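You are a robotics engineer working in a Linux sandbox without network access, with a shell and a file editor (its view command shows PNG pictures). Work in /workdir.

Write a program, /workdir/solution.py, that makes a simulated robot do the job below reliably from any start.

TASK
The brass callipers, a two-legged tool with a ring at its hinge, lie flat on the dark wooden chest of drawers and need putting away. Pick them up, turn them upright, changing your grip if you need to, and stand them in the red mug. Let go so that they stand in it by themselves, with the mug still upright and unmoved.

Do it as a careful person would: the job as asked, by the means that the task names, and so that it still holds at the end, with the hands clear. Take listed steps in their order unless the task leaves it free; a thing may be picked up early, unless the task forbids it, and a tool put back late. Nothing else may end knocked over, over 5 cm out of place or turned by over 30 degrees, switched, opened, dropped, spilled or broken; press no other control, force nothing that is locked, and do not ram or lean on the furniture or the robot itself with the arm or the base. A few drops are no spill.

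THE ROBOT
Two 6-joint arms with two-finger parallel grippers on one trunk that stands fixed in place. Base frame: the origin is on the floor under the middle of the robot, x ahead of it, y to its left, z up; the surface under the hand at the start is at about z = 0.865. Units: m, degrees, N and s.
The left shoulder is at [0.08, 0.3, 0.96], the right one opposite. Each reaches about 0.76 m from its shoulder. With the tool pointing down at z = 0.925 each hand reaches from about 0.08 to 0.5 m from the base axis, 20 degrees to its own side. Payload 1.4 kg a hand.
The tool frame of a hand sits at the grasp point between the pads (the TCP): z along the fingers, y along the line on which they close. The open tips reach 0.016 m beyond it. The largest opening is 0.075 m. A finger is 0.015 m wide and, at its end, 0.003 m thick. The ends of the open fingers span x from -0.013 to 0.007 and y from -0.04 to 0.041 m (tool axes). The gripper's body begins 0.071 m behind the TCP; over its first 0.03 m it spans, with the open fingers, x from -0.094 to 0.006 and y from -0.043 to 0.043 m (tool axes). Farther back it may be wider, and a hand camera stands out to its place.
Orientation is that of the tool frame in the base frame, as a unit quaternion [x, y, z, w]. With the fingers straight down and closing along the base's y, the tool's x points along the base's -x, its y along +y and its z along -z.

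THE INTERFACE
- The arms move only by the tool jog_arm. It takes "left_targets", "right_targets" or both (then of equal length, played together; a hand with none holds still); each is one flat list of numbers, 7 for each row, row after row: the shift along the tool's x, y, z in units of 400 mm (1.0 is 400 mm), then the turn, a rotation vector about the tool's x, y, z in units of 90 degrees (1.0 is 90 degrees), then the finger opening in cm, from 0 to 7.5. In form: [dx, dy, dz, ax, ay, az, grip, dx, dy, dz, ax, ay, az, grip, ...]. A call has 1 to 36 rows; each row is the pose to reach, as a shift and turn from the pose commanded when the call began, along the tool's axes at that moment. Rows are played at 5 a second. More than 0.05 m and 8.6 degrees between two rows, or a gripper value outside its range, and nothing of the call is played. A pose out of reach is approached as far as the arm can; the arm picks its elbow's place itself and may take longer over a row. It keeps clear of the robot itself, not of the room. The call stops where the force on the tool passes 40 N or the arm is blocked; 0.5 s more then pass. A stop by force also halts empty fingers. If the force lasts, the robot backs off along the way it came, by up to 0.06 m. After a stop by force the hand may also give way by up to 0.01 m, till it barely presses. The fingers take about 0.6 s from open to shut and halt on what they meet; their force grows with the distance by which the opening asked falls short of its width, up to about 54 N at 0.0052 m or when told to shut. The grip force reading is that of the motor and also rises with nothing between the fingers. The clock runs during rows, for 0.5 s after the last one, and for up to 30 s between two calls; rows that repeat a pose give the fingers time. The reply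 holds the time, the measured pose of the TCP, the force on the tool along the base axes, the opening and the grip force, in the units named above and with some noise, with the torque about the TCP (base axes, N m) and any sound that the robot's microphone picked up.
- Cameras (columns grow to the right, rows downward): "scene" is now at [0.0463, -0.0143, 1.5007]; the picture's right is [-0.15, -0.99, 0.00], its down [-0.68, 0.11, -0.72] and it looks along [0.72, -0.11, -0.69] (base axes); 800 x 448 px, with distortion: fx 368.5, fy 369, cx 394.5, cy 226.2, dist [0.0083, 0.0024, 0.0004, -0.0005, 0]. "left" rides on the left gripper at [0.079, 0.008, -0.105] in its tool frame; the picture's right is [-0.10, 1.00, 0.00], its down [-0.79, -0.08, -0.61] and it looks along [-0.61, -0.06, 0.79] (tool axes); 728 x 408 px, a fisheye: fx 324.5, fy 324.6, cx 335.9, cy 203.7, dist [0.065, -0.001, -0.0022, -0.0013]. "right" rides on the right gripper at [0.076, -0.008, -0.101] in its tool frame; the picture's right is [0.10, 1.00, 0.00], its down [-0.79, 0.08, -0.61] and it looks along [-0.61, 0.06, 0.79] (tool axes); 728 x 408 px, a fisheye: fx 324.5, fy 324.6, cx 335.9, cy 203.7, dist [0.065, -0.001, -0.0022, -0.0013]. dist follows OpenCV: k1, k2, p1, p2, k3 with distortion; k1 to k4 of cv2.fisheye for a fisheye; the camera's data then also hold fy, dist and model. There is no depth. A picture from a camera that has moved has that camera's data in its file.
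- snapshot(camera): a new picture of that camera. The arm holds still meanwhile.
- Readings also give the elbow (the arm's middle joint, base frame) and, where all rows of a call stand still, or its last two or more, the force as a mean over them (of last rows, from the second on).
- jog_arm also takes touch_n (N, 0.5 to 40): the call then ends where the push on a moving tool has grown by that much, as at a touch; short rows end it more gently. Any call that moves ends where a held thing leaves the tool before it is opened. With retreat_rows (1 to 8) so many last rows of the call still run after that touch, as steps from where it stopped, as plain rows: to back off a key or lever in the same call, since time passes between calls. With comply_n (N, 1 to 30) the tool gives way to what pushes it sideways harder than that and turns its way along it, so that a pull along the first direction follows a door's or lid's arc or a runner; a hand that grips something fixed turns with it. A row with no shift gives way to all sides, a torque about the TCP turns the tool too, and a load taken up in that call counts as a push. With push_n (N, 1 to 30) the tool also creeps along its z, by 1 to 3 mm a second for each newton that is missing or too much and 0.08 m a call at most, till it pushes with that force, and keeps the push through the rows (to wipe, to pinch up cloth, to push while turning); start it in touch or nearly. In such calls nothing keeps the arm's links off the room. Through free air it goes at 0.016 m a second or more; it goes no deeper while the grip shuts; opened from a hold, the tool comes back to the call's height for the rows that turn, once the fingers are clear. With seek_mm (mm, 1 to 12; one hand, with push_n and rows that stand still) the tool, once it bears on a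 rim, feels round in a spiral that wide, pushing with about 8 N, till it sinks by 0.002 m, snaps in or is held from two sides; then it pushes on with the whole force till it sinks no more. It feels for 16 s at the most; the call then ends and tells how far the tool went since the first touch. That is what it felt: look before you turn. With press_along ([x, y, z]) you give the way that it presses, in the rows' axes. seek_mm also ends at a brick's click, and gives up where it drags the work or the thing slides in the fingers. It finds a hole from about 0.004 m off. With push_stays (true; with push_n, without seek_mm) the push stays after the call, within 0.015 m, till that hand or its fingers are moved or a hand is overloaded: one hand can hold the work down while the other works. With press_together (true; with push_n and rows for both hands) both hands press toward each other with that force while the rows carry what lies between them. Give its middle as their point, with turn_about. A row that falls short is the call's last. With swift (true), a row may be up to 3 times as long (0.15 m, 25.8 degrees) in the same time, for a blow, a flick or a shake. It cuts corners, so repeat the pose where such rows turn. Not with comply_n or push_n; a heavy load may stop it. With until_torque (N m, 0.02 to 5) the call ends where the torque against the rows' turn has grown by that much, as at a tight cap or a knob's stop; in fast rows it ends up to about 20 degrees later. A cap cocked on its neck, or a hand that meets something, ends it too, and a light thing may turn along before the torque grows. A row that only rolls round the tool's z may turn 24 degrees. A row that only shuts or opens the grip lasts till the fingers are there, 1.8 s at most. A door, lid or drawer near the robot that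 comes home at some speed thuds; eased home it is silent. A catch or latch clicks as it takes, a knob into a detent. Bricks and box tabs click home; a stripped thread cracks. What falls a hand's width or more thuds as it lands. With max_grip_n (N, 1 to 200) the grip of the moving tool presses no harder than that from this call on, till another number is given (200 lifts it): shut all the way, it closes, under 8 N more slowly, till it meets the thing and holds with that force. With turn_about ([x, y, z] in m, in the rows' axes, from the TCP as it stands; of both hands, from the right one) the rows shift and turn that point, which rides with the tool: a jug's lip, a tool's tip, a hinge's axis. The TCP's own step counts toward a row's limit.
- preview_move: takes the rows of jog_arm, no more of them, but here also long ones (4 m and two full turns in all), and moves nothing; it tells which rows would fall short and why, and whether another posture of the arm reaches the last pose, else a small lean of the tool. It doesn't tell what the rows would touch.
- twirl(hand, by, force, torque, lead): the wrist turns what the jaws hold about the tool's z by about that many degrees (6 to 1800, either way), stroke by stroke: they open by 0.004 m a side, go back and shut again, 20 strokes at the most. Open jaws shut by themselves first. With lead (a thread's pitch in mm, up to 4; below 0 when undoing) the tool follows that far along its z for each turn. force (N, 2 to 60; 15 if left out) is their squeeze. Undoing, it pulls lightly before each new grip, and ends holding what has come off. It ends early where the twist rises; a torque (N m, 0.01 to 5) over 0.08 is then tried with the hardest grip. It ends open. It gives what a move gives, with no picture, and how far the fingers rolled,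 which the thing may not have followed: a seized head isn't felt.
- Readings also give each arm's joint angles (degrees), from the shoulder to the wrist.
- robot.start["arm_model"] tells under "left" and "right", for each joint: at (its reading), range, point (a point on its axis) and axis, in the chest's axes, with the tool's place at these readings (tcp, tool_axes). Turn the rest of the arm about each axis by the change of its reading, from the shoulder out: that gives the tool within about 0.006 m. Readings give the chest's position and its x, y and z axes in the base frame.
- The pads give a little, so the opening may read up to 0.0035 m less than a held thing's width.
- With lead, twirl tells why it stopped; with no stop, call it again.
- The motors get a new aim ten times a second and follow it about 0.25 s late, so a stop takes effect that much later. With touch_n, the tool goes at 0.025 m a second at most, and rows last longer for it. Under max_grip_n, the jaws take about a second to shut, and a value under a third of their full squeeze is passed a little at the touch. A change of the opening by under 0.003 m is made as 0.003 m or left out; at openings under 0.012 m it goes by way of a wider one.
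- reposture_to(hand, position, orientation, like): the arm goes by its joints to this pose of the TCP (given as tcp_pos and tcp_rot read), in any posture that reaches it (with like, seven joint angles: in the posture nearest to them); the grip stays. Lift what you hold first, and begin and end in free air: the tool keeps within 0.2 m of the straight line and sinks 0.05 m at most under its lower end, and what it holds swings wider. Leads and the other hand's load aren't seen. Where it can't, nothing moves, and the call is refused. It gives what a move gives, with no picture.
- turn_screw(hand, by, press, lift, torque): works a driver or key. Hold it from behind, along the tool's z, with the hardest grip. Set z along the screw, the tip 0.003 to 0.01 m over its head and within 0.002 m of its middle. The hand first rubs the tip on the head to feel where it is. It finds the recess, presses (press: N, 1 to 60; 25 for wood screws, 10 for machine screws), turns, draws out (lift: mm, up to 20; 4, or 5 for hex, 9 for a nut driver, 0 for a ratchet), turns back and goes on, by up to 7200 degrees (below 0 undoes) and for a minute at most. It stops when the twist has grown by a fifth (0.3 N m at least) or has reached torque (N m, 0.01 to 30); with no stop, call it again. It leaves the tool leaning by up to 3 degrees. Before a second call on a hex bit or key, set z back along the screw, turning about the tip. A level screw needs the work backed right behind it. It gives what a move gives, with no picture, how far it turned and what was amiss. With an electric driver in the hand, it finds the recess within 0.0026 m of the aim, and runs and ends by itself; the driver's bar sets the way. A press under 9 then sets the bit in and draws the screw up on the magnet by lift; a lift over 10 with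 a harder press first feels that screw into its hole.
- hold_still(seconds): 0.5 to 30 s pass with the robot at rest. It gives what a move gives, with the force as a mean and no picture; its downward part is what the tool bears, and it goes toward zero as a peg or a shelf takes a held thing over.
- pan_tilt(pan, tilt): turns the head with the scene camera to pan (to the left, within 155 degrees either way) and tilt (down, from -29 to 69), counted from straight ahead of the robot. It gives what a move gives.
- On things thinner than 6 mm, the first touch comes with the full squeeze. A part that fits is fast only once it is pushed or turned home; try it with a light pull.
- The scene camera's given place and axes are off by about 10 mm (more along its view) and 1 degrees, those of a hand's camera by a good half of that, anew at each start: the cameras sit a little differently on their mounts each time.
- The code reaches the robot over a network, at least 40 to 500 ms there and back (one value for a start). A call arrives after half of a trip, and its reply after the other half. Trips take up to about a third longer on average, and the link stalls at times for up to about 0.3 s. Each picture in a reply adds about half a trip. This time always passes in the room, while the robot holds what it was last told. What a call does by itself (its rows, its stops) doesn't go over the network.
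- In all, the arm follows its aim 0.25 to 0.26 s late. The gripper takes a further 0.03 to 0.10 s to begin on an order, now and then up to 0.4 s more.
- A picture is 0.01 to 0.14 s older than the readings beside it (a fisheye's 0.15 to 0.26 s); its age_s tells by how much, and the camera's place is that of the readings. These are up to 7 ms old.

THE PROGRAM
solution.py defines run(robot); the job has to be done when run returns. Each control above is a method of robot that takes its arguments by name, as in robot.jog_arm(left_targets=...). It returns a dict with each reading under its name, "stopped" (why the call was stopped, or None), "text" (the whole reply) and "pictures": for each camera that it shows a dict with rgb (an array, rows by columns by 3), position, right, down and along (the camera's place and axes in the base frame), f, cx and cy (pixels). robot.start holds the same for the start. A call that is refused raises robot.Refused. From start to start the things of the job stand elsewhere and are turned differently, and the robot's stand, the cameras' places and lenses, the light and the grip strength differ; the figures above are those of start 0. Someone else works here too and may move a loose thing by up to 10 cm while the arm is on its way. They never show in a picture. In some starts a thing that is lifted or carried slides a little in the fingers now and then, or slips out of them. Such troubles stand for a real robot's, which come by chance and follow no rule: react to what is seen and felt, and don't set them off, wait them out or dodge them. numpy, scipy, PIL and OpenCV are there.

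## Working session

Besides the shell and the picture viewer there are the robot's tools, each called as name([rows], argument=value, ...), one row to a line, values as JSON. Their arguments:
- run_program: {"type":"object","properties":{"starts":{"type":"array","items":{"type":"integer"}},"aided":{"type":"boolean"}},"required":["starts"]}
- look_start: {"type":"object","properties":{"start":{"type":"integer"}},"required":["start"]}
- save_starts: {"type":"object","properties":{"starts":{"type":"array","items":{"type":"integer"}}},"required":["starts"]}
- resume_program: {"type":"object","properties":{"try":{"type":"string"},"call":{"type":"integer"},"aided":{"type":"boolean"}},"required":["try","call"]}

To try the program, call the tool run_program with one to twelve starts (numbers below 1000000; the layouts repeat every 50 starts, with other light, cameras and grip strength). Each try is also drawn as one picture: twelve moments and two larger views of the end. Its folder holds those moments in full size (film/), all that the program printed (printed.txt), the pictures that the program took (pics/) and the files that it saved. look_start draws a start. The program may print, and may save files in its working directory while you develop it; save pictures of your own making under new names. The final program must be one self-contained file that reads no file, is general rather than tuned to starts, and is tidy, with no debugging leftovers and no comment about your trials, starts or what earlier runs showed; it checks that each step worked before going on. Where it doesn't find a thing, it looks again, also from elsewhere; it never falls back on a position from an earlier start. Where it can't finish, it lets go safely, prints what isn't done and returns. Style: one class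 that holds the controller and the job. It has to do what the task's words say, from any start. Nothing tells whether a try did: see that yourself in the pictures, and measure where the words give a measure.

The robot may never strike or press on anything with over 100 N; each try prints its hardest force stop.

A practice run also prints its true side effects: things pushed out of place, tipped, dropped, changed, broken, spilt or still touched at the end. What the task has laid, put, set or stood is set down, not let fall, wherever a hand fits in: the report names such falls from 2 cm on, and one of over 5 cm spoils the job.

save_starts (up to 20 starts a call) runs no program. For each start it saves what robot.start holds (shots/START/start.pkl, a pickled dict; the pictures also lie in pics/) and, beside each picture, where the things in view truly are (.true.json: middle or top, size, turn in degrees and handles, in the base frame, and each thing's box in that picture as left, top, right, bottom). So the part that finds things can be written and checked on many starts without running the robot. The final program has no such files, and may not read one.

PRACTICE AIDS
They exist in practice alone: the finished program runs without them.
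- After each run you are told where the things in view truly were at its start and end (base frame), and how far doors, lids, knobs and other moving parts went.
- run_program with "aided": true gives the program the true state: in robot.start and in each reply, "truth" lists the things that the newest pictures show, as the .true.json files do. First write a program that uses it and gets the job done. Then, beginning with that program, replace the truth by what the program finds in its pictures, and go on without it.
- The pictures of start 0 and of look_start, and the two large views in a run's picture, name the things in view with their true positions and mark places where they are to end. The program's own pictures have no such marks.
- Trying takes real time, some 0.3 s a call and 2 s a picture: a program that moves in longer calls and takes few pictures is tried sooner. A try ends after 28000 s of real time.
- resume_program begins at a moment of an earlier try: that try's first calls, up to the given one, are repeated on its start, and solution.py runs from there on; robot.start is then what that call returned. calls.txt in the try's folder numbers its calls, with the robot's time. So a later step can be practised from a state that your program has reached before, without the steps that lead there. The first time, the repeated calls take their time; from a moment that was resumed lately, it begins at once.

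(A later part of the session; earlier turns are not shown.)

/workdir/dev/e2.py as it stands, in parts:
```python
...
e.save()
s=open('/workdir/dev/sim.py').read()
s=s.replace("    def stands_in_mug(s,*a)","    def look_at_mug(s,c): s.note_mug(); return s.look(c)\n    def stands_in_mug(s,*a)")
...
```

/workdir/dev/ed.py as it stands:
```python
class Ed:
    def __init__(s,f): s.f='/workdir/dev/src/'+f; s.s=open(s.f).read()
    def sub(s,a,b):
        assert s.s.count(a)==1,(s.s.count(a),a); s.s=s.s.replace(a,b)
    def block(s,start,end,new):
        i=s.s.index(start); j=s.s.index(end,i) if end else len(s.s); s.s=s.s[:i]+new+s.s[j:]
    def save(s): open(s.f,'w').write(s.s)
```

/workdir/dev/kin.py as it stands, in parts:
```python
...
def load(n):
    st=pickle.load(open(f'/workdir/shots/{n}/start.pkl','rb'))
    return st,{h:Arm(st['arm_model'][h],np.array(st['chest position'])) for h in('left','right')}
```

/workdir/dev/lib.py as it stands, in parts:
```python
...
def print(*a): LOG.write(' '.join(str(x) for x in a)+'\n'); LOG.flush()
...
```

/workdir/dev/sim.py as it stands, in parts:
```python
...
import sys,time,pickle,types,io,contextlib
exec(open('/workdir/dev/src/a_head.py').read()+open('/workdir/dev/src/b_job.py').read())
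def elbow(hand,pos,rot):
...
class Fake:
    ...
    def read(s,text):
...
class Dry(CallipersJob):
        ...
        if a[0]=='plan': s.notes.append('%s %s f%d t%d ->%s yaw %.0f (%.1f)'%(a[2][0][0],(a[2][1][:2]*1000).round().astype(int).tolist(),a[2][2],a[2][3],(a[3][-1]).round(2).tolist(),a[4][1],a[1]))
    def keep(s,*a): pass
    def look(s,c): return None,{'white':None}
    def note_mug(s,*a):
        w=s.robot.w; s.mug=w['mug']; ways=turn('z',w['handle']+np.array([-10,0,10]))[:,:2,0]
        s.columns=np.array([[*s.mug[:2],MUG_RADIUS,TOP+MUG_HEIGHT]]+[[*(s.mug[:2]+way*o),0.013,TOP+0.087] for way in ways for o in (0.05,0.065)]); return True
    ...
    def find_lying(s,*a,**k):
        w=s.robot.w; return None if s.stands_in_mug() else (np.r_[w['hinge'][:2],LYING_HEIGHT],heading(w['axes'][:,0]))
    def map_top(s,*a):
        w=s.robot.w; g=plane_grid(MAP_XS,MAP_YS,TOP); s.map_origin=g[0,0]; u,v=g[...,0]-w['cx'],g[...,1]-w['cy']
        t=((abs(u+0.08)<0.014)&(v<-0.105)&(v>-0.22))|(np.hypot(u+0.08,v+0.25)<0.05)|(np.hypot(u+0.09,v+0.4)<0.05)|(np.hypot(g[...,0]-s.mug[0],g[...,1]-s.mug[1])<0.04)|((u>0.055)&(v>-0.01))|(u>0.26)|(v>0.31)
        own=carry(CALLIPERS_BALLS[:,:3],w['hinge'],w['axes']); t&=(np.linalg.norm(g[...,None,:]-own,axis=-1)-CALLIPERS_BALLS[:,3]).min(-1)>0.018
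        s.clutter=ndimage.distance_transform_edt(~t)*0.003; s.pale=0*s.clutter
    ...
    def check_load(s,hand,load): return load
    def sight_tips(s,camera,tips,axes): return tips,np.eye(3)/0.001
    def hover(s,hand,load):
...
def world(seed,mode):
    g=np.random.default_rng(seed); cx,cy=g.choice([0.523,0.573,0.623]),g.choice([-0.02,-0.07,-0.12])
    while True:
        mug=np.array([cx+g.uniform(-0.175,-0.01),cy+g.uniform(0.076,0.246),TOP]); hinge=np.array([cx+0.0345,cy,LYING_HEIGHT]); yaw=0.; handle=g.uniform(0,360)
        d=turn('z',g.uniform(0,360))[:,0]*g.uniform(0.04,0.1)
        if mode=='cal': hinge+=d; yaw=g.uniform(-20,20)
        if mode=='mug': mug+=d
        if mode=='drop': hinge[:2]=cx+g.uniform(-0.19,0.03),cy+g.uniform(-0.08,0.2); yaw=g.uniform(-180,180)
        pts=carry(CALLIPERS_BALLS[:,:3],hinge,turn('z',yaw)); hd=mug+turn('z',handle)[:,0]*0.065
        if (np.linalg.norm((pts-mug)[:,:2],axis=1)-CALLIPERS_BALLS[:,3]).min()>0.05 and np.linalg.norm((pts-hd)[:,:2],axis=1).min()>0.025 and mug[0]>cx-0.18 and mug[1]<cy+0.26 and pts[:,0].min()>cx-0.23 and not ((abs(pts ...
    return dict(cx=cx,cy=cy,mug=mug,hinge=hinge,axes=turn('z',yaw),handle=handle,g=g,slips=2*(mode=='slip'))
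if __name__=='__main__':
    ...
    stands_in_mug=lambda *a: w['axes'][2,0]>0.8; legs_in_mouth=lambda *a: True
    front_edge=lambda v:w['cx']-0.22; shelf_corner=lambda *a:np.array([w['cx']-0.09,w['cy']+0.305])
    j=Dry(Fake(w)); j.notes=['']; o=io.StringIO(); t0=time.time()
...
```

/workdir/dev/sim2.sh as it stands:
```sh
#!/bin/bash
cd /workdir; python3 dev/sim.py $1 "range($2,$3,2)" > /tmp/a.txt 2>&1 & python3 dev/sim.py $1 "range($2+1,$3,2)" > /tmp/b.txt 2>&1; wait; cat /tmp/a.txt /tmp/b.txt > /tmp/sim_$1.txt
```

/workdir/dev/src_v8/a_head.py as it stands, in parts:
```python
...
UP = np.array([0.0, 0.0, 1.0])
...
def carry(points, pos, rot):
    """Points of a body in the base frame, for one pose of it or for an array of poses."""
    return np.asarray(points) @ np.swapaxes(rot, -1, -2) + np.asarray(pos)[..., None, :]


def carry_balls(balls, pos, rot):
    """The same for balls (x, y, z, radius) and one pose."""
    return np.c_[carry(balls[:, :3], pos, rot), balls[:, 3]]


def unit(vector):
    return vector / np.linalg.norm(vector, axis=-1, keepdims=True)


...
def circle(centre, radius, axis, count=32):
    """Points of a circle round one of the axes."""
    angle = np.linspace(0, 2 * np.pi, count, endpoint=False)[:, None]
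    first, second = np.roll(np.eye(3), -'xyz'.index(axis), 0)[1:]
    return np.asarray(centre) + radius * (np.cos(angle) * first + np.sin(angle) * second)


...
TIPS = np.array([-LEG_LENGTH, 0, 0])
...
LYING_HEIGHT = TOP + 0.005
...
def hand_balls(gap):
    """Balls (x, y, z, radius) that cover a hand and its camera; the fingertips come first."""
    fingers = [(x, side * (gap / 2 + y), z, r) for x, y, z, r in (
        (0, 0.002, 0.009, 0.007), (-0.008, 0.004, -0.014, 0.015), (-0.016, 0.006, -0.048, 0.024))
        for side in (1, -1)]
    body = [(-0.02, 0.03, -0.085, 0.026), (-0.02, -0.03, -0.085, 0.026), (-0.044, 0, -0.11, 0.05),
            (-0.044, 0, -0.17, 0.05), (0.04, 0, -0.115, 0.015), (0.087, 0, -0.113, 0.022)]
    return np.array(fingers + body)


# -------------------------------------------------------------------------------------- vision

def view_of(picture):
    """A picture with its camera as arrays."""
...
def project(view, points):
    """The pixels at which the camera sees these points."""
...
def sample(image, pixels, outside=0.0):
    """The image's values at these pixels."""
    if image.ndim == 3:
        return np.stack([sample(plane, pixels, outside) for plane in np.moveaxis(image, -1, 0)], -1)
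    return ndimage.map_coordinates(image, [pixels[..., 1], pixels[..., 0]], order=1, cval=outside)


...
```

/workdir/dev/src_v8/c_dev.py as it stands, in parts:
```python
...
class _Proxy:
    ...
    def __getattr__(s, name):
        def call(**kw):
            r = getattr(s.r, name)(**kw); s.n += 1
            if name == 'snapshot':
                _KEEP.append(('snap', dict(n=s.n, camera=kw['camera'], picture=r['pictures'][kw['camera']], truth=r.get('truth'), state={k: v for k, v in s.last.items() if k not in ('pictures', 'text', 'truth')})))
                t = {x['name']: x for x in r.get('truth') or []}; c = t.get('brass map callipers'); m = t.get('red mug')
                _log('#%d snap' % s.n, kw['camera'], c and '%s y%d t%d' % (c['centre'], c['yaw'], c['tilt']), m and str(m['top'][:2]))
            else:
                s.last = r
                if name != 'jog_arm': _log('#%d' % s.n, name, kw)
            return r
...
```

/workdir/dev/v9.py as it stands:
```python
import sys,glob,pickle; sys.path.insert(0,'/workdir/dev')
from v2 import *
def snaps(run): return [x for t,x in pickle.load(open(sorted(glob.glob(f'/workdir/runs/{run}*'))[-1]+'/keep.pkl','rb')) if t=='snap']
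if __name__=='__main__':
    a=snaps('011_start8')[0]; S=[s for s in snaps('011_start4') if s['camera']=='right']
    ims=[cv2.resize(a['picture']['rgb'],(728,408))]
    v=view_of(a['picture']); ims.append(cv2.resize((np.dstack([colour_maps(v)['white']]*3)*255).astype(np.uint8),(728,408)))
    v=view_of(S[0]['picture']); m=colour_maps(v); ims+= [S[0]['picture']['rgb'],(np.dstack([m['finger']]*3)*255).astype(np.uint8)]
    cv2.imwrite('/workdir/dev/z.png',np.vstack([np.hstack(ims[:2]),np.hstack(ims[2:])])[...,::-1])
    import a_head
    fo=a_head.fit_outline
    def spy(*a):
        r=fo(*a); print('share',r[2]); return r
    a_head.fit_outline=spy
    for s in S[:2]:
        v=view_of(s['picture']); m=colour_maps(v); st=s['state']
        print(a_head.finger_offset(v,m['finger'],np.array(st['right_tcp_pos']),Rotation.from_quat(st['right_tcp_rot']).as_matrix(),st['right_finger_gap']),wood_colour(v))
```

```bash
cd /workdir; grep -v -E "snap|^edge|^posts|^standing" runs/024_start273/log.txt | cut -c1-140 | sed -n '5,200p'
```

```text
#5 pan_tilt {'pan': 0, 'tilt': 55}
mug 0.880 [0.5681, 0.1683, 0.865] [27.2, 19.1, -0.0]mm (0.595, 1.000)
lying 0.620 [0.6118, -0.0694, 0.87] -1.242 1.000
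plan 3.466 (right, [-90.0, -20.0, 0.0]mm, 0, 14) [[0.6118, -0.0694], [0.5518, -0.0681], [0.4768, 0.0656]] [-1.2, -11.2] edge 0.358
#7 t19 r at 485 -68 964.0 lag -1 -2 2 r0.5 g33.9 
mug 0.880 [0.5681, 0.168, 0.865] [-6.4, 20.8, -0.0]mm (0.568, 1.000)
mount [3.7, 4.7, -0.0]mm
inspect 0.750 [0.6107, -0.0668, 0.8626] [-0.2, 1.4, 5.3] 0.985
agree [1.5, -0.3, -0.0]mm 5.298
#10 t21 r at 520 -91 902.2 lag -1 2 4 r0.7 g33.9 
#11 t22 r at 520 -93 900.1 lag -2 1 5 r0.8 g33.9 
#12 t23 r at 521 -93 894.5 lag -2 1 1 r0.2 g33.9 
#13 t24 r at 521 -94 890.3 lag -2 0 -7 r1.0 g33.9 
follow 0.980 [0.615, -0.0673, 0.867] [1.9, -0.9, 3.6]mm [0.6119, 0.0496, 0.5613] 0.860
#15 t25 r at 523 -94 893.2 lag -3 1 -4 r0.4 g33.9 
contact expected 0.880
#16 t26 r at 524 -94 882.6 lag -2 1 -1 r0.2 g33.9 
#17 t27 r at 524 -94 882.3 lag -2 1 3 r0.1 g33.9 
#18 t28 r at 524 -94 882.0 lag -2 1 6 r0.3 g33.9 
#19 t29 r at 524 -94 881.7 lag -2 1 10 r0.5 g33.9 
#20 t29 r at 524 -94 881.9 lag -2 1 5 r0.5 g33.9 
#21 t32 r at 525 -93 881.9 lag -1 2 5 r0.3 g7.7 
#22 t36 r at 383 61 882.6 lag 2 -2 6 r0.8 g8.0 
#23 t37 r at 383 61 882.5 lag 3 -4 6 r0.6 g8.0 
#24 t37 r at 383 60 883.2 lag 0 -2 2 r0.4 g7.7 
#25 t39 r at 383 60 883.5 lag 1 -2 3 r0.1 g27.8 
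#26 t40 r at 384 61 913.9 lag 1 -1 3 r0.3 g27.8 
#27 t41 r at 384 60 936.1 lag 2 -2 4 r0.3 g27.8 
#28 t44 r at 251 -359 985.9 lag 1 1 -4 r0.8 g27.8 
mug 0.880 [0.5695, 0.1679, 0.865] [0.4, 32.1, -0.0]mm (0.582, 1.000)
lying 0.680 [0.4756, 0.0749, 0.87] -11.576 0.999
#30 t49 l at 371 96 941.8 lag -3 1 1 r0.4 g46.1 
mug 0.420 [0.5207, 0.2154, 0.865] [-27.4, -9.6, -0.0]mm (0.101, 0.361)
mount [-8.2, -4.7, 5.2]mm
inspect 0.640 [0.4679, 0.0844, 0.8589] [1.1, 5.6, 1.1] 0.943
agree [-0.0, 7.4, 0.0]mm 1.106
#33 t51 l at 472 82 901.1 lag -2 -0 4 r0.4 g46.1 
#34 t52 l at 475 82 896.5 lag -0 -1 3 r0.3 g46.1 
follow 0.900 [0.471, 0.0809, 0.8694] [-4.5, -2.1, 0.4]mm [-0.2062, 0.0774, -0.2058] 0.479
#36 t53 l at 471 82 888.9 lag 1 1 -4 r0.4 g46.1 
contact expected 0.880
#37 t54 l at 471 81 886.5 lag 2 -0 2 r0.5 g45.8 
#38 t55 l at 472 80 884.7 lag 3 -1 4 r0.9 g46.1 
#39 t56 l at 473 79 882.6 lag 4 -2 6 r1.4 g45.8 
#40 t57 l at 473 78 880.6 lag 4 -3 8 r1.7 g45.8 
#41 t58 l at 473 78 880.5 lag 4 -3 12 r1.7 g46.1 
#42 t58 l at 473 78 880.6 lag 4 -3 5 r1.7 g45.8 
follow 0.850 [0.4708, 0.0811, 0.8691] [-0.1, 0.3, -0.7]mm [-0.2538, -1.0717, 0.5173] 0.453
miss [6.1, 2.1, -0.2]mm
#44 t60 l at 469 81 894.2 lag -0 -0 -1 r0.5 g46.1 
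#45 t60 l at 469 81 895.0 lag -0 0 -2 r0.8 g46.1 
follow 0.880 [0.4698, 0.0812, 0.8702] [-1.0, 0.0, 1.1]mm [-0.2015, 0.4879, -0.2422] 0.518
#47 t61 l at 468 81 895.2 lag -0 0 -2 r0.8 g46.1 
contact expected 0.881
#48 t62 l at 469 81 888.6 lag 0 0 4 r0.8 g46.1 
#49 t63 l at 469 80 885.5 lag 0 -0 4 r0.7 g46.1 
#50 t64 l at 469 80 882.3 lag 0 -1 5 r0.7 g46.1 
#51 t65 l at 471 79 881.0 lag 2 -1 8 r1.2 g45.8 
#52 t66 l at 471 79 880.5 lag 2 -2 11 r1.4 g46.1 
#53 t67 l at 471 79 880.7 lag 2 -2 5 r1.2 g45.8 
follow 0.830 [0.4702, 0.0812, 0.8701] [0.3, 0.0, 0.2]mm [-0.1864, -0.655, 0.2193] 0.471
miss [4.1, 1.4, -0.8]mm
#55 t68 l at 467 81 894.0 lag -1 0 -1 r0.7 g46.1 
#56 t69 l at 468 81 896.7 lag -1 -1 -1 r0.7 g46.1 
follow 0.880 [0.4694, 0.0815, 0.8705] [-0.8, 0.4, 0.5]mm [-0.0392, 0.6711, -0.2927] 0.532
#58 t70 l at 468 81 896.3 lag -1 -1 -2 r0.7 g46.1 
contact expected 0.881
#59 t71 l at 468 82 887.5 lag -0 0 2 r0.6 g46.1 
#60 t72 l at 468 82 884.4 lag -0 -0 3 r0.6 g46.1 
#61 t73 l at 469 81 883.1 lag 1 -1 6 r0.7 g45.8 
#62 t74 l at 472 80 881.0 lag 3 -2 8 r1.2 g45.8 
#63 t75 l at 472 79 880.4 lag 3 -3 11 r1.4 g45.8 
#64 t76 l at 472 79 880.6 lag 3 -3 5 r1.4 g45.8 
follow 0.820 [0.4702, 0.0812, 0.8699] [0.8, -0.4, 0.1]mm [-0.0889, -0.1343, 0.0925] 0.467
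miss [5.0, 1.0, -0.9]mm
#66 t77 l at 467 82 894.6 lag -1 -0 -1 r0.6 g46.1 
SETBACK the fingers did not come to the hinge
#67 t78 l at 468 81 929.5 lag -1 -1 -6 r1.1 g46.1 
#68 t81 l at 252 361 990.6 lag 3 2 1 r0.4 g46.1 
mug 0.860 [0.5696, 0.1775, 0.865] [-6.5, 17.1, 0.0]mm (0.592, 1.000)
lying 0.670 [0.4753, 0.0824, 0.87] -11.443 1.000
#70 t86 l at 371 103 940.0 lag -2 1 -0 r0.4 g46.1 
inspect 0.630 [0.4594, 0.0858, 0.865] [0.5, 4.6, 0.8] 0.880
agree [-10.1, 2.3, 0.0]mm 0.745
#73 t88 l at 462 83 906.3 lag -2 -2 6 r0.5 g46.1 
#74 t89 l at 464 85 901.9 lag -1 -1 7 r0.6 g46.1 
follow 0.880 [0.4668, 0.0823, 0.8719] [1.6, -2.9, -0.6]mm [-0.1458, 0.3036, 0.1871] 0.541
#76 t90 l at 465 84 898.0 lag -1 1 3 r0.4 g46.1 
contact expected 0.885
#77 t91 l at 467 84 896.3 lag 1 0 7 r0.9 g46.1 
#78 t92 l at 466 84 891.4 lag 0 0 6 r0.6 g46.1 
#79 t93 l at 467 83 888.4 lag 1 -0 7 r0.8 g46.1 
#80 t94 l at 468 83 884.1 lag 2 -0 7 r0.8 g46.1 
#81 t95 l at 470 82 882.1 lag 3 -1 9 r1.4 g46.1 
#82 t96 l at 470 81 880.4 lag 4 -2 11 r1.7 g45.8 
#83 t97 l at 470 81 880.3 lag 4 -2 15 r1.9 g46.1 
#84 t98 l at 470 81 880.5 lag 4 -3 5 r1.8 g45.8 
follow 0.830 [0.4701, 0.081, 0.8693] [3.4, -1.3, -0.4]mm [-93.4, 95.5, 42.5]mm 0.480
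miss [2.9, -0.5, -0.1]mm
#86 t99 l at 469 81 880.8 lag 3 -2 6 r1.4 g20.8 
#87 t101 l at 463 85 920.5 lag -3 1 -5 r0.9 g20.8 
gripped [0.0, 0.3, 0.1]mm [0.6864, -0.3138, -0.758] 0.512
#89 t104 l at 466 84 1053.7 lag 0 0 -1 r0.7 g20.8 
gripped [0.6, 0.3, 0.5]mm [1.0038, -0.7742, -1.2286] 0.509
#91 t107 l at 575 183 1142.3 lag -3 0 -6 r1.3 g20.8 
gripped [0.3, 0.5, 0.3]mm [1.1026, -1.1995, -1.3997] 0.495
mug 0.850 [0.5591, 0.1807, 0.865] [32.4, 42.5, 0.0]mm (0.561, 0.882)
held scene [-0.4, 4.0, 14.9]mm [-5.8, -2.0, 0.0] 0.306
#94 t111 r at 490 -29 1070.0 lag 1 -5 3 r0.7 g74.9 
mug 0.910 [0.5522, 0.1739, 0.8615] [0.8282, -0.1143, 0.0] (0.728, 1.000)
held right [-10.4, -1.0, 20.3]mm [-1.6, -5.4, 4.0] 0.755
#96 t112 r at 393 -26 1076.5 lag -1 -1 -9 r1.0 g74.9 
mug 0.960 [0.5547, 0.1741, 0.8578] [-0.7704, -0.278, -0.0] (0.723, 0.999)
held right [-10.9, 0.4, 23.5]mm [-5.1, -4.1, 2.4] 0.841
aim [-11.3, 7.0, 76.4]mm error [-9.0, 3.5, 21.6]mm lean [0.2425, 0.0331, 0.9696]
#98 t114 l at 587 178 1099.7 lag -3 -1 -2 r1.1 g20.8 
gripped [0.2, 0.5, 0.2]mm [1.0465, -1.1653, -1.3613] 0.500
mug 0.760 [0.559, 0.1806, 0.865] [4.6, 13.5, -0.0]mm (0.482, 0.622)
held scene [2.1, -7.1, -28.1]mm [-6.7, -2.1, -0.1] 0.319
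#101 t116 r at 393 -26 1076.7 lag -1 -1 -9 r1.0 g74.9 
mug 0.960 [0.5541, 0.1751, 0.8569] [-0.7041, -0.239, -0.0] (0.736, 0.903)
held right [-2.3, -1.1, 5.2]mm [-3.9, -4.4, 1.0] 0.829
#103 t118 r at 489 -26 1064.8 lag -1 -1 -3 r1.1 g74.9 
mug 0.910 [0.5474, 0.1664, 0.8505] [0.0427, 0.9853, -0.0] (0.717, 0.979)
held right [-0.7, -1.4, 3.8]mm [-1.5, -5.2, 2.7] 0.872
aim [1.5, 2.0, 36.2]mm error [-8.2, 6.9, 24.0]mm lean [0.2409, 0.0347, 0.9699]
#105 t119 l at 587 176 1088.8 lag -2 0 -1 r1.1 g20.8 
#106 t120 l at 586 176 1077.5 lag -2 1 -0 r1.0 g20.8 
#107 t121 l at 587 176 1065.5 lag -1 2 -0 r1.1 g20.8 
#108 t122 l at 586 175 1053.0 lag -1 1 -1 r1.1 g20.8 
#109 t123 l at 586 175 1041.4 lag -1 1 -1 r1.1 g20.8 
#110 t124 l at 586 176 1033.5 lag -1 1 -1 r1.1 g20.8 
gripped [0.3, 0.8, 0.3]mm [1.0213, -1.0384, -1.3556] 0.493
#112 t125 r at 395 -24 1075.9 lag 1 0 -9 r1.2 g74.9 
mug 0.870 [0.5587, 0.1782, 0.8703] [0.0438, -0.906, -0.0] (0.732, 0.602)
#114 t127 l at 586 175 1007.4 lag -1 0 -1 r1.1 g20.8 
#115 t128 l at 586 175 991.4 lag -2 -1 -1 r1.0 g20.8 
#116 t129 l at 585 176 987.1 lag -2 0 -1 r1.1 g20.8 
#117 t130 l at 585 176 983.5 lag -2 1 -1 r1.1 g20.8 
#118 t131 l at 586 176 979.7 lag -2 1 -1 r1.1 g20.8 
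#119 t132 l at 586 176 978.2 lag -2 1 2 r0.7 g20.8 
#120 t133 l at 587 176 978.5 lag -0 1 6 r0.4 g20.8 
#121 t134 l at 587 175 978.6 lag -0 0 2 r0.3 g20.8 
floor 0.003
#122 t135 l at 587 175 978.2 lag -1 0 2 r0.3 g49.6 
#123 t137 l at 511 159 987.5 lag 2 -0 -4 r0.8 g49.6 
#124 t139 l at 247 361 988.1 lag -2 1 -2 r0.4 g49.6 
#125 t142 r at 252 -360 993.8 lag 2 0 4 r0.8 g74.9 
mug 0.810 [0.5591, 0.1802, 0.865] [1.5, -14.1, 0.0]mm (0.595, 0.924)
cpu 22.088
```

```bash
cd /workdir; cat > dev/handm.py <<'E'
import sys; sys.path.insert(0,'/workdir/dev')
from v9 import *
def overlay(run,n,hand,r=170):
    s=[x for x in snaps(run) if x['n']==n][0]; v=view_of(s['picture']); st=s['state']
    p=np.array(st[hand+'_tcp_pos']); R=Rotation.from_quat(st[hand+'_tcp_rot']).as_matrix()
    B=carry_balls(hand_balls(st[hand+'_finger_gap']),p,R); c=p+R@[-0.02,0,-0.06]
    u=project(v,c); z=660/(2*r); M=np.array([[z,0,330-z*u[0]],[0,z,330-z*u[1]]])
    im=(255*(cv2.warpAffine(v['rgb'],M,(660,660),flags=cv2.INTER_CUBIC).clip(0,255)/255)**0.55).astype(np.uint8)
    for b in B:
        ray=unit(b[:3]-v['pos']); a=unit(np.cross(ray,UP)); d=np.cross(ray,a); t=np.linspace(0,6.3,60)[:,None]
        px=project(v,b[:3]+b[3]*(a*np.cos(t)+d*np.sin(t)))*z+M[:,2]; cv2.polylines(im,[px.astype(np.int32)],True,(0,255,255),1,cv2.LINE_AA)
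    return im
if __name__=='__main__':
    ims=[overlay(*eval(a)) for a in sys.argv[1:]]
    cv2.imwrite('/workdir/dev/z.png',np.hstack(ims)[...,::-1])
E
grep -n "snap" runs/024_start273/log.txt | tail -22 | cut -c1-40 | paste - - - -; python3 dev/handm.py "'024_start273',113,'left',200" "'024_start273',93,'left',90"
```

```text
69:#46 snap left None None	79:#54 snap left None None	84:#57 snap left None None	94:#65 snap left None None
101:#69 snap scene None None	107:#71 snap scene None None	108:#72 snap left None None	113:#75 snap left None None
125:#85 snap left None None	130:#88 snap left None None	133:#90 snap left None None	137:#92 snap left None None
139:#93 snap scene None None	143:#95 snap right None None	147:#97 snap right None None	152:#99 snap left None None
154:#100 snap scene None None	158:#102 snap right None None	162:#104 snap right None None	172:#111 snap left None None
176:#113 snap right None None	191:#126 snap scene None None		
```

View /workdir/dev/z.png

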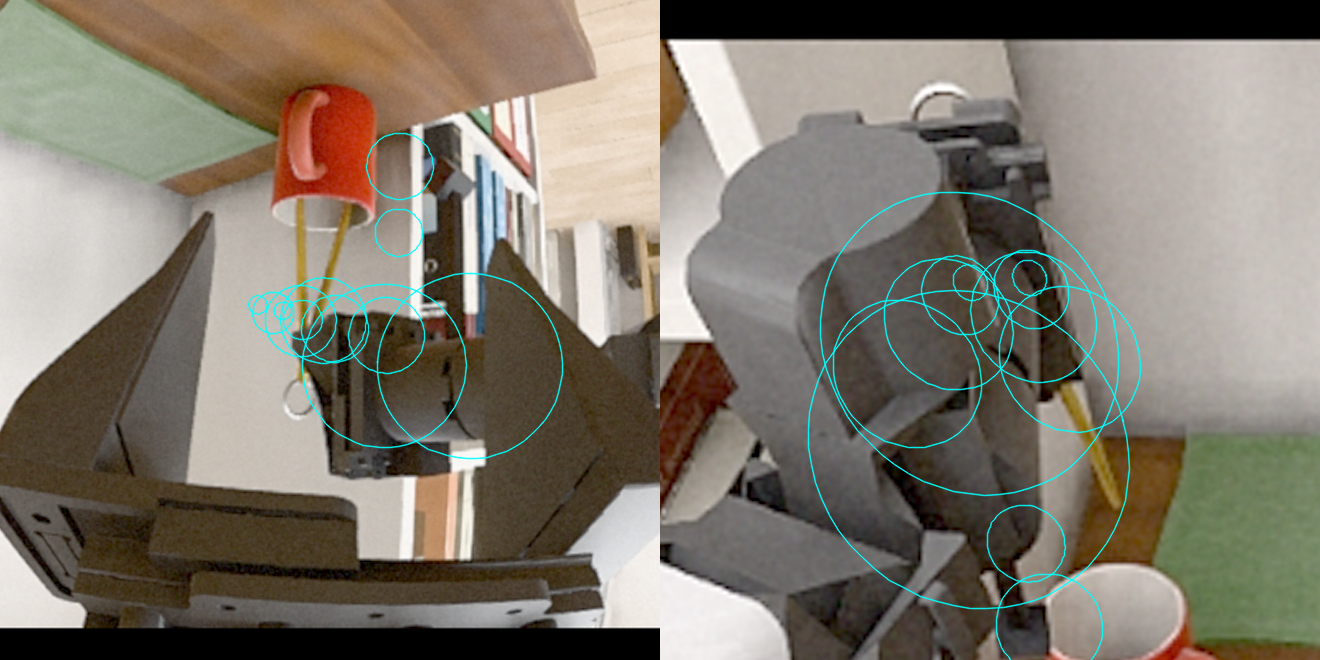

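View /workdir/runs/024_start273/film.png

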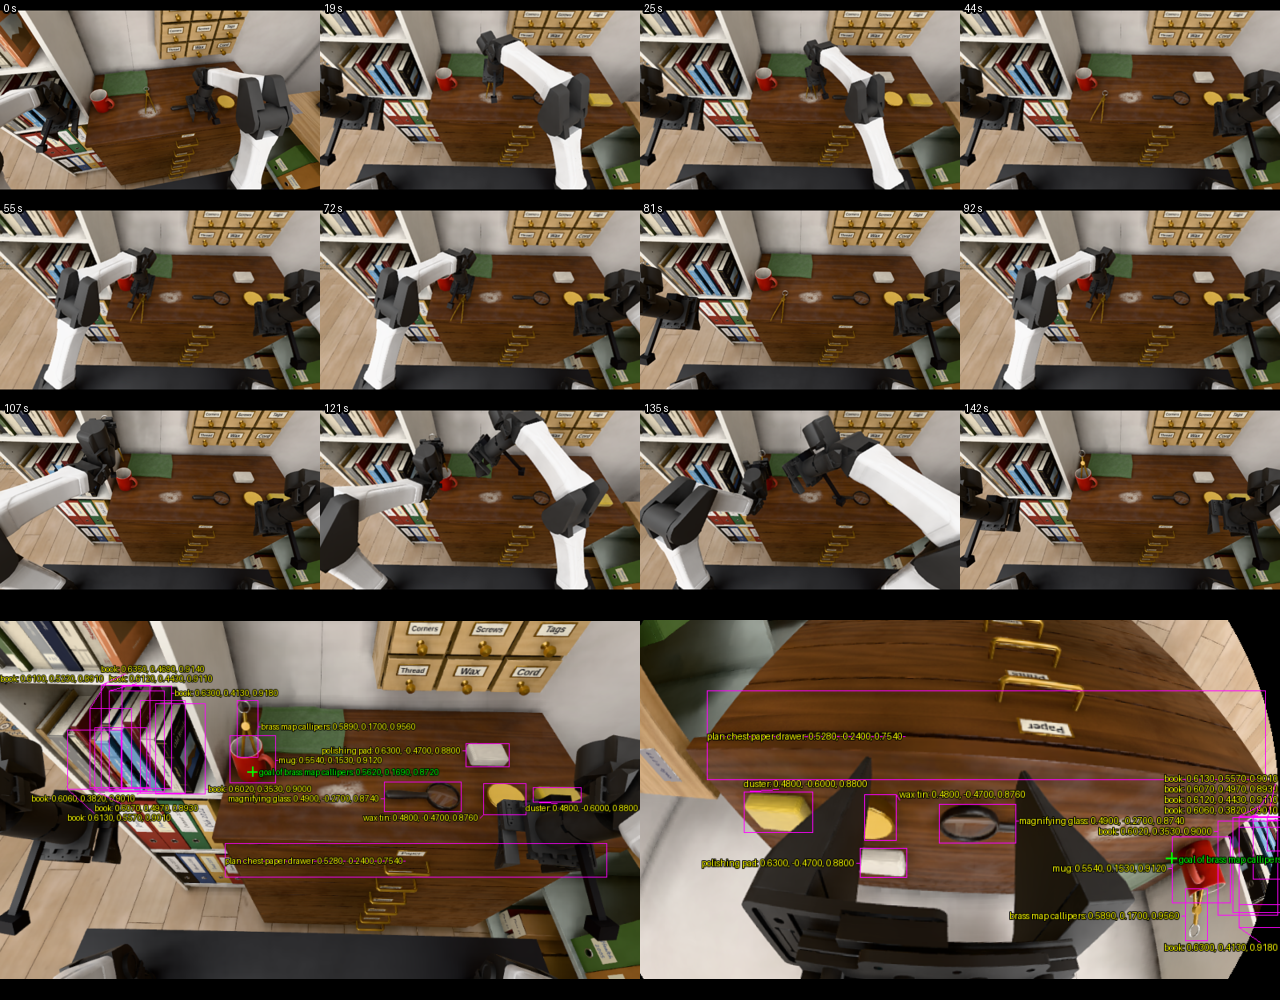

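```bash
cd /workdir; cat > dev/handm2.py <<'E'
import sys; sys.path.insert(0,'/workdir/dev')
from v9 import *
out=[]
for d in sorted(glob.glob('/workdir/runs/02[34]*')):
    K=pickle.load(open(d+'/keep.pkl','rb'))
    for t,x in K:
        if t=='snap': s=x
        if t=='fit' and x[5] is not None and x[0]!='scene':
            cam,p,R,h,ax,mug=x; hand={'left':'right','right':'left'}[cam]; st=s['state']
            T=Rotation.from_quat(st[hand+'_tcp_rot']).as_matrix(); v=view_of(s['picture']); v['pos'],v['rot']=p,R
            ray=unit(h-p); a=np.degrees(np.arcsin(abs(ray@T[:,1]))); u=project(v,h+T@[-0.09,0,-0.08])
            out.append((a,u[1],d[-8:],s['n'],v,h,T,ax))
out=[o for o in out if o[0]>60]
out.sort(key=lambda o:o[1]); print([(round(o[0]),round(o[1]),o[2],o[3]) for o in out[:12]])
ims=[]
for o in [out[int(i)] for i in sys.argv[1:]]:
    a,_,_,_,v,h,T,ax=o; y=0.035*np.sign((v['pos']-h)@T[:,1]); tcp=h-T@[0,0,0.011]
    zs=np.arange(-0.2,0.04,0.00036); xs=np.arange(-0.13,0.11,0.00036); Z,X=np.meshgrid(zs,xs)
    im=sample(v['rgb'],project(v,carry(np.stack([X,0*X+y,Z],-1).reshape(-1,3),tcp,T))).reshape(*X.shape,3)
    im=(255*(im.clip(0,255)/255)**0.5).astype(np.uint8).copy()
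    for z in np.arange(-0.2,0.04,0.02):
        for x in np.arange(-0.12,0.11,0.02): cv2.circle(im,(int((z+0.2)/0.00036),int((x+0.13)/0.00036)),3 if abs(z)+abs(x)>1e-6 else 7,(255,255,0),-1)
    for b in hand_balls(0.021): cv2.circle(im,(int((b[2]+0.2)/0.00036),int((b[0]+0.13)/0.00036)),int(b[3]/0.00036),(0,255,255),1,cv2.LINE_AA)
    ims.append(im)
cv2.imwrite('/workdir/dev/z.png',np.hstack(ims)[...,::-1])
E
python3 dev/handm2.py 0 3
```

```text
[(83, 374, 'start253', 67), (75, 380, 'start155', 74), (60, 382, 'start273', 104), (73, 393, 'start225', 59), (82, 395, 'start208', 54), (63, 396, 'start267', 115), (76, 399, 'start155', 90), (79, 399, 'start205', 64), (79, 400, 'start253', 58), (60, 400, 'start155', 72), (77, 402, 'start212', 76), (78, 403, 'start264', 103)]
```

View /workdir/dev/z.png

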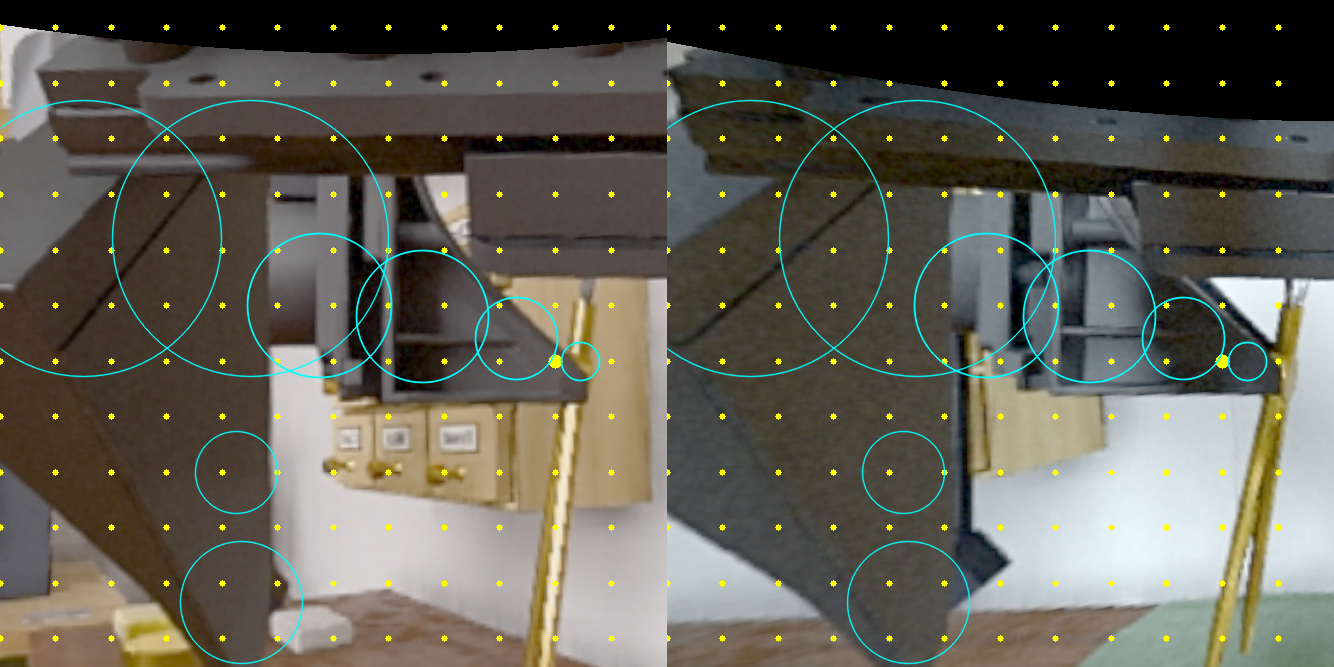

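```bash
cd /workdir; python3 - <<'E'
import sys; sys.path.insert(0,'/workdir/dev')
from ed import Ed
e=Ed('a_head.py')
e.block('''    fingers = [(x, side * (gap / 2 + y), z, r) for x, y, z, r in (''','''

# -------------------------------------------------------------------------------------- vision''','''    fingers = [(x, side * (gap / 2 + y), z, r) for x, y, z, r in (
        (0, 0.002, 0.009, 0.007), (-0.008, 0.004, -0.014, 0.015), (-0.016, 0.006, -0.048, 0.024),
        (-0.044, 0.004, -0.044, 0.014)) for side in (1, -1)]
    rails = [(x, side * y, z, r) for x, y, z, r in (
        (-0.02, 0.03, -0.085, 0.026), (-0.056, 0.033, -0.069, 0.015), (-0.084, 0.033, -0.069, 0.015))
        for side in (1, -1)]
    body = [(-0.08, 0, -0.073, 0.02), (-0.044, 0, -0.11, 0.05), (-0.044, 0, -0.17, 0.05),
            (0.04, 0, -0.115, 0.015), (0.087, 0, -0.113, 0.022)]
    return np.array(fingers + rails + body)
''')
e.save()
s=open('/workdir/dev/sim.py').read()
s=s.replace('''        w=s.robot.w; s.mug=w['mug']; ways''','''        w=s.robot.w; s.mug=s.seen(w['mug']); ways''')
s=s.replace('''    def keep(s,*a): pass
''','''    def keep(s,*a): pass
    def seen(s,p): w=s.robot.w; return p+np.r_[w['e0']+w['eA']@(p[:2]-[0.52,0]),0]+s.scene_shift
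''')
s=s.replace('''(np.r_[w['hinge'][:2],LYING_HEIGHT],heading''','''(s.seen(np.r_[w['hinge'][:2],LYING_HEIGHT]),heading''')
s=s.replace('''s.map_origin=g[0,0]; u,v''','''s.map_origin=g[0,0]+s.seen(w['hinge'])-w['hinge']; u,v''')
s=s.replace('''np.hypot(g[...,0]-s.mug[0],g[...,1]-s.mug[1])<0.04''','''np.hypot(g[...,0]-w['mug'][0],g[...,1]-w['mug'][1])<0.04''')
s=s.replace('''def sight_tips(s,camera,tips,axes): return tips,np.eye(3)/0.001''','''def sight_tips(s,camera,tips,axes): w=s.robot.w; return w['hinge']+w['axes']@TIPS+s.mug-w['mug'],np.eye(3)/0.001''')
s=s.replace('''slips=2*(mode=='slip'))''','''slips=2*(mode=='slip'),e0=g.normal(0,0.009,2),eA=g.normal(0,0.06,(2,2)))''')
s=s.replace('''front_edge=lambda v:w['cx']-0.22; shelf_corner=lambda *a:np.array([w['cx']-0.09,w['cy']+0.305])''','''front_edge=lambda v:j.seen(np.array([w['cx']-0.22,0,0]))[0]; shelf_corner=lambda *a:j.seen(np.array([w['cx']-0.09,w['cy']+0.305,0]))[:2]''')
open('/workdir/dev/sim.py','w').write(s)
import glob,json
for k in range(30):
    f=glob.glob('/workdir/shots/%d/**/*scene*.true.json'%k,recursive=True)
    if not f: continue
    T=json.load(open(f[0])); T=T if isinstance(T,list) else T.get('things',T)
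    t={x['name']:x for x in T}; c=t.get('brass map callipers'); m=t.get('red mug') or t.get('mug')
    if c and m:
        p=m.get('top') or m['centre']; print(k,c['centre'][:2],p[:2],m['yaw'],'u %.3f v %.3f'%(p[0]-c['centre'][0],p[1]-c['centre'][1]),'R %.3f'%((p[0]-.06)**2+(p[1]+.3)**2)**.5)
E
time dev/sim2.sh base 0 60; cut -c1-4 /tmp/sim_base.txt | sort | uniq -c; grep -v "^ok" /tmp/sim_base.txt | cut -c1-420
```

```text
0 [0.523, -0.02] [0.493, 0.105] -166.0 u -0.030 v 0.125 R 0.593
1 [0.573, -0.12] [0.442, 0.122] -179.0 u -0.131 v 0.242 R 0.569
2 [0.573, -0.12] [0.504, -0.022] -7.0 u -0.069 v 0.098 R 0.524
3 [0.623, -0.12] [0.564, 0.09] -103.0 u -0.059 v 0.210 R 0.637
4 [0.623, -0.02] [0.487, 0.204] -129.0 u -0.136 v 0.224 R 0.661
5 [0.573, -0.07] [0.518, 0.141] -156.0 u -0.055 v 0.211 R 0.636
6 [0.573, -0.07] [0.438, 0.076] -71.0 u -0.135 v 0.146 R 0.533
7 [0.573, -0.02] [0.53, 0.099] -7.0 u -0.043 v 0.119 R 0.617
8 [0.573, -0.02] [0.541, 0.143] 102.0 u -0.032 v 0.163 R 0.654
9 [0.623, -0.07] [0.493, 0.176] 36.0 u -0.130 v 0.246 R 0.643
10 [0.573, -0.02] [0.492, 0.163] -4.0 u -0.081 v 0.183 R 0.633
11 [0.623, -0.07] [0.544, 0.142] 46.0 u -0.079 v 0.212 R 0.655
12 [0.623, -0.07] [0.46, 0.032] -99.0 u -0.163 v 0.102 R 0.520
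13 [0.573, -0.12] [0.48, 0.121] -143.0 u -0.093 v 0.241 R 0.595
14 [0.573, -0.02] [0.506, 0.105] -26.0 u -0.067 v 0.125 R 0.602
15 [0.623, -0.02] [0.462, 0.169] -79.0 u -0.161 v 0.189 R 0.618
16 [0.573, -0.07] [0.462, 0.031] 108.0 u -0.111 v 0.101 R 0.521
17 [0.523, -0.07] [0.371, 0.166] -126.0 u -0.152 v 0.236 R 0.560
18 [0.573, -0.12] [0.501, 0.021] -90.0 u -0.072 v 0.141 R 0.545
19 [0.573, -0.12] [0.486, 0.078] 58.0 u -0.087 v 0.198 R 0.570
20 [0.573, -0.07] [0.485, 0.146] 82.0 u -0.088 v 0.216 R 0.616
21 [0.573, -0.02] [0.4, 0.056] 97.0 u -0.173 v 0.076 R 0.492
22 [0.623, -0.07] [0.46, 0.178] -101.0 u -0.163 v 0.248 R 0.623
23 [0.573, -0.07] [0.562, 0.166] -119.0 u -0.011 v 0.236 R 0.685
24 [0.573, -0.07] [0.49, 0.055] 6.0 u -0.083 v 0.125 R 0.558
25 [0.623, -0.07] [0.479, 0.171] 4.0 u -0.144 v 0.241 R 0.630
26 [0.573, -0.07] [0.498, 0.175] -46.0 u -0.075 v 0.245 R 0.646
27 [0.573, -0.07] [0.563, 0.046] 97.0 u -0.010 v 0.116 R 0.611
28 [0.523, -0.07] [0.463, 0.174] -22.0 u -0.060 v 0.244 R 0.622
29 [0.623, -0.07] [0.54, 0.155] -37.0 u -0.083 v 0.225 R 0.661
      1 FAIL
      3 OK* 
     56 ok  
OK*  46 c(0.57,-0.12) mug(0.41,0.00,224) cal(0.61,-0.12,0)  | r [-90, -20] f0 t6 ->[0.51, -0.15] yaw 0 (0.7) | r [-75, -18] f0 t10 ->[0.52, -0.16] yaw 0 (1.6) | right lean 11 grip 10 posts (80, 42)/(120, 33) ['the right arm fell short'] 14s
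FAIL 54 c(0.52,-0.02) mug(0.43,0.07,208) cal(0.56,-0.02,0)  ['no way to bring the callipers within reach'] 22s
OK*  21 c(0.52,-0.12) mug(0.45,0.08,32) cal(0.56,-0.12,0)  | r [-75, 18] f0 t6 ->[0.51, -0.15] yaw 0 (0.5) | right lean 11 grip 10 posts (45, 42)/(90, 33) ['the hinge is out of reach'] 17s
OK*  57 c(0.52,-0.12) mug(0.43,0.10,123) cal(0.56,-0.12,0)  | r [-75, 18] f0 t6 ->[0.51, -0.15] yaw 0 (0.5) | right lean 11 grip 10 posts (45, 42)/(90, 33) ['the hinge is out of reach'] 20s
real	9m30.996s
user	15m53.512s
sys	1m49.362s
```

```bash
cd /workdir; ls; ls dev dev/src; wc -l dev/src/*; cat dev/build.sh; cat dev/sim2.sh; cat dev/brief.sh
```

```text
__pycache__
dev
log.txt
pics
runs
shots
solution.py
start0
dev:
acc.py
b_job_v1.py
brief.sh
build.sh
cam.py
e.py
e1.py
e2.py
e3.py
e4.py
e5.py
e6.py
ed.py
ends.py
fits.py
handm.py
handm2.py
held_cmp.py
held_data.py
held_list.py
held_new.py
held_old.py
held_show.py
hov.py
kin.py
lib.py
lying.py
m0.png
m1.png
m2.png
mont.py
mugs.py
own.py
own2.py
p1.py
show.sh
sim.py
sim2.sh
src
src_v3
src_v4
src_v5
src_v6
src_v7
src_v8
summ.py
t1.py
t2.py
t3.py
t4.py
t5.py
t6.py
v1.py
v10.py
v11.py
v12.py
v13.py
v14.py
v15.py
v16.py
v17.py
v2.py
v3.py
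v4.py
v5.py
v6.py
v7.py
v8.py
v9.py
z.png
z1.png
z2.png

dev/src:
a_head.py
b_job.py
c_dev.py
  467 dev/src/a_head.py
  924 dev/src/b_job.py
   42 dev/src/c_dev.py
 1433 total
#!/bin/bash
cd /workdir
if [ "$1" = final ]; then cat dev/src/a_head.py dev/src/b_job.py | grep -v '# DEV$' > solution.py
else cat dev/src/a_head.py dev/src/b_job.py dev/src/c_dev.py > solution.py; fi
python3 -m py_compile solution.py && wc -l solution.py
#!/bin/bash
cd /workdir; python3 dev/sim.py $1 "range($2,$3,2)" > /tmp/a.txt 2>&1 & python3 dev/sim.py $1 "range($2+1,$3,2)" > /tmp/b.txt 2>&1; wait; cat /tmp/a.txt /tmp/b.txt > /tmp/sim_$1.txt
#!/bin/bash
for d in /workdir/runs/$1*; do echo "== ${d##*/}"; awk '/^SETBACK|^TROUBLE|Error/{print substr($0,1,100)} /^plan/{printf "plan%s%s ",$2,$3} /^miss/{printf "m%s%s ",$2,$3} /^aim/{printf "a%s%s%s ",$2,$3,$4} /^floor/{printf "fl%s ",$2} /^standing/{if($2>0.25)printf "st%s ",$2} END{print ""}' $d/log.txt; done
```

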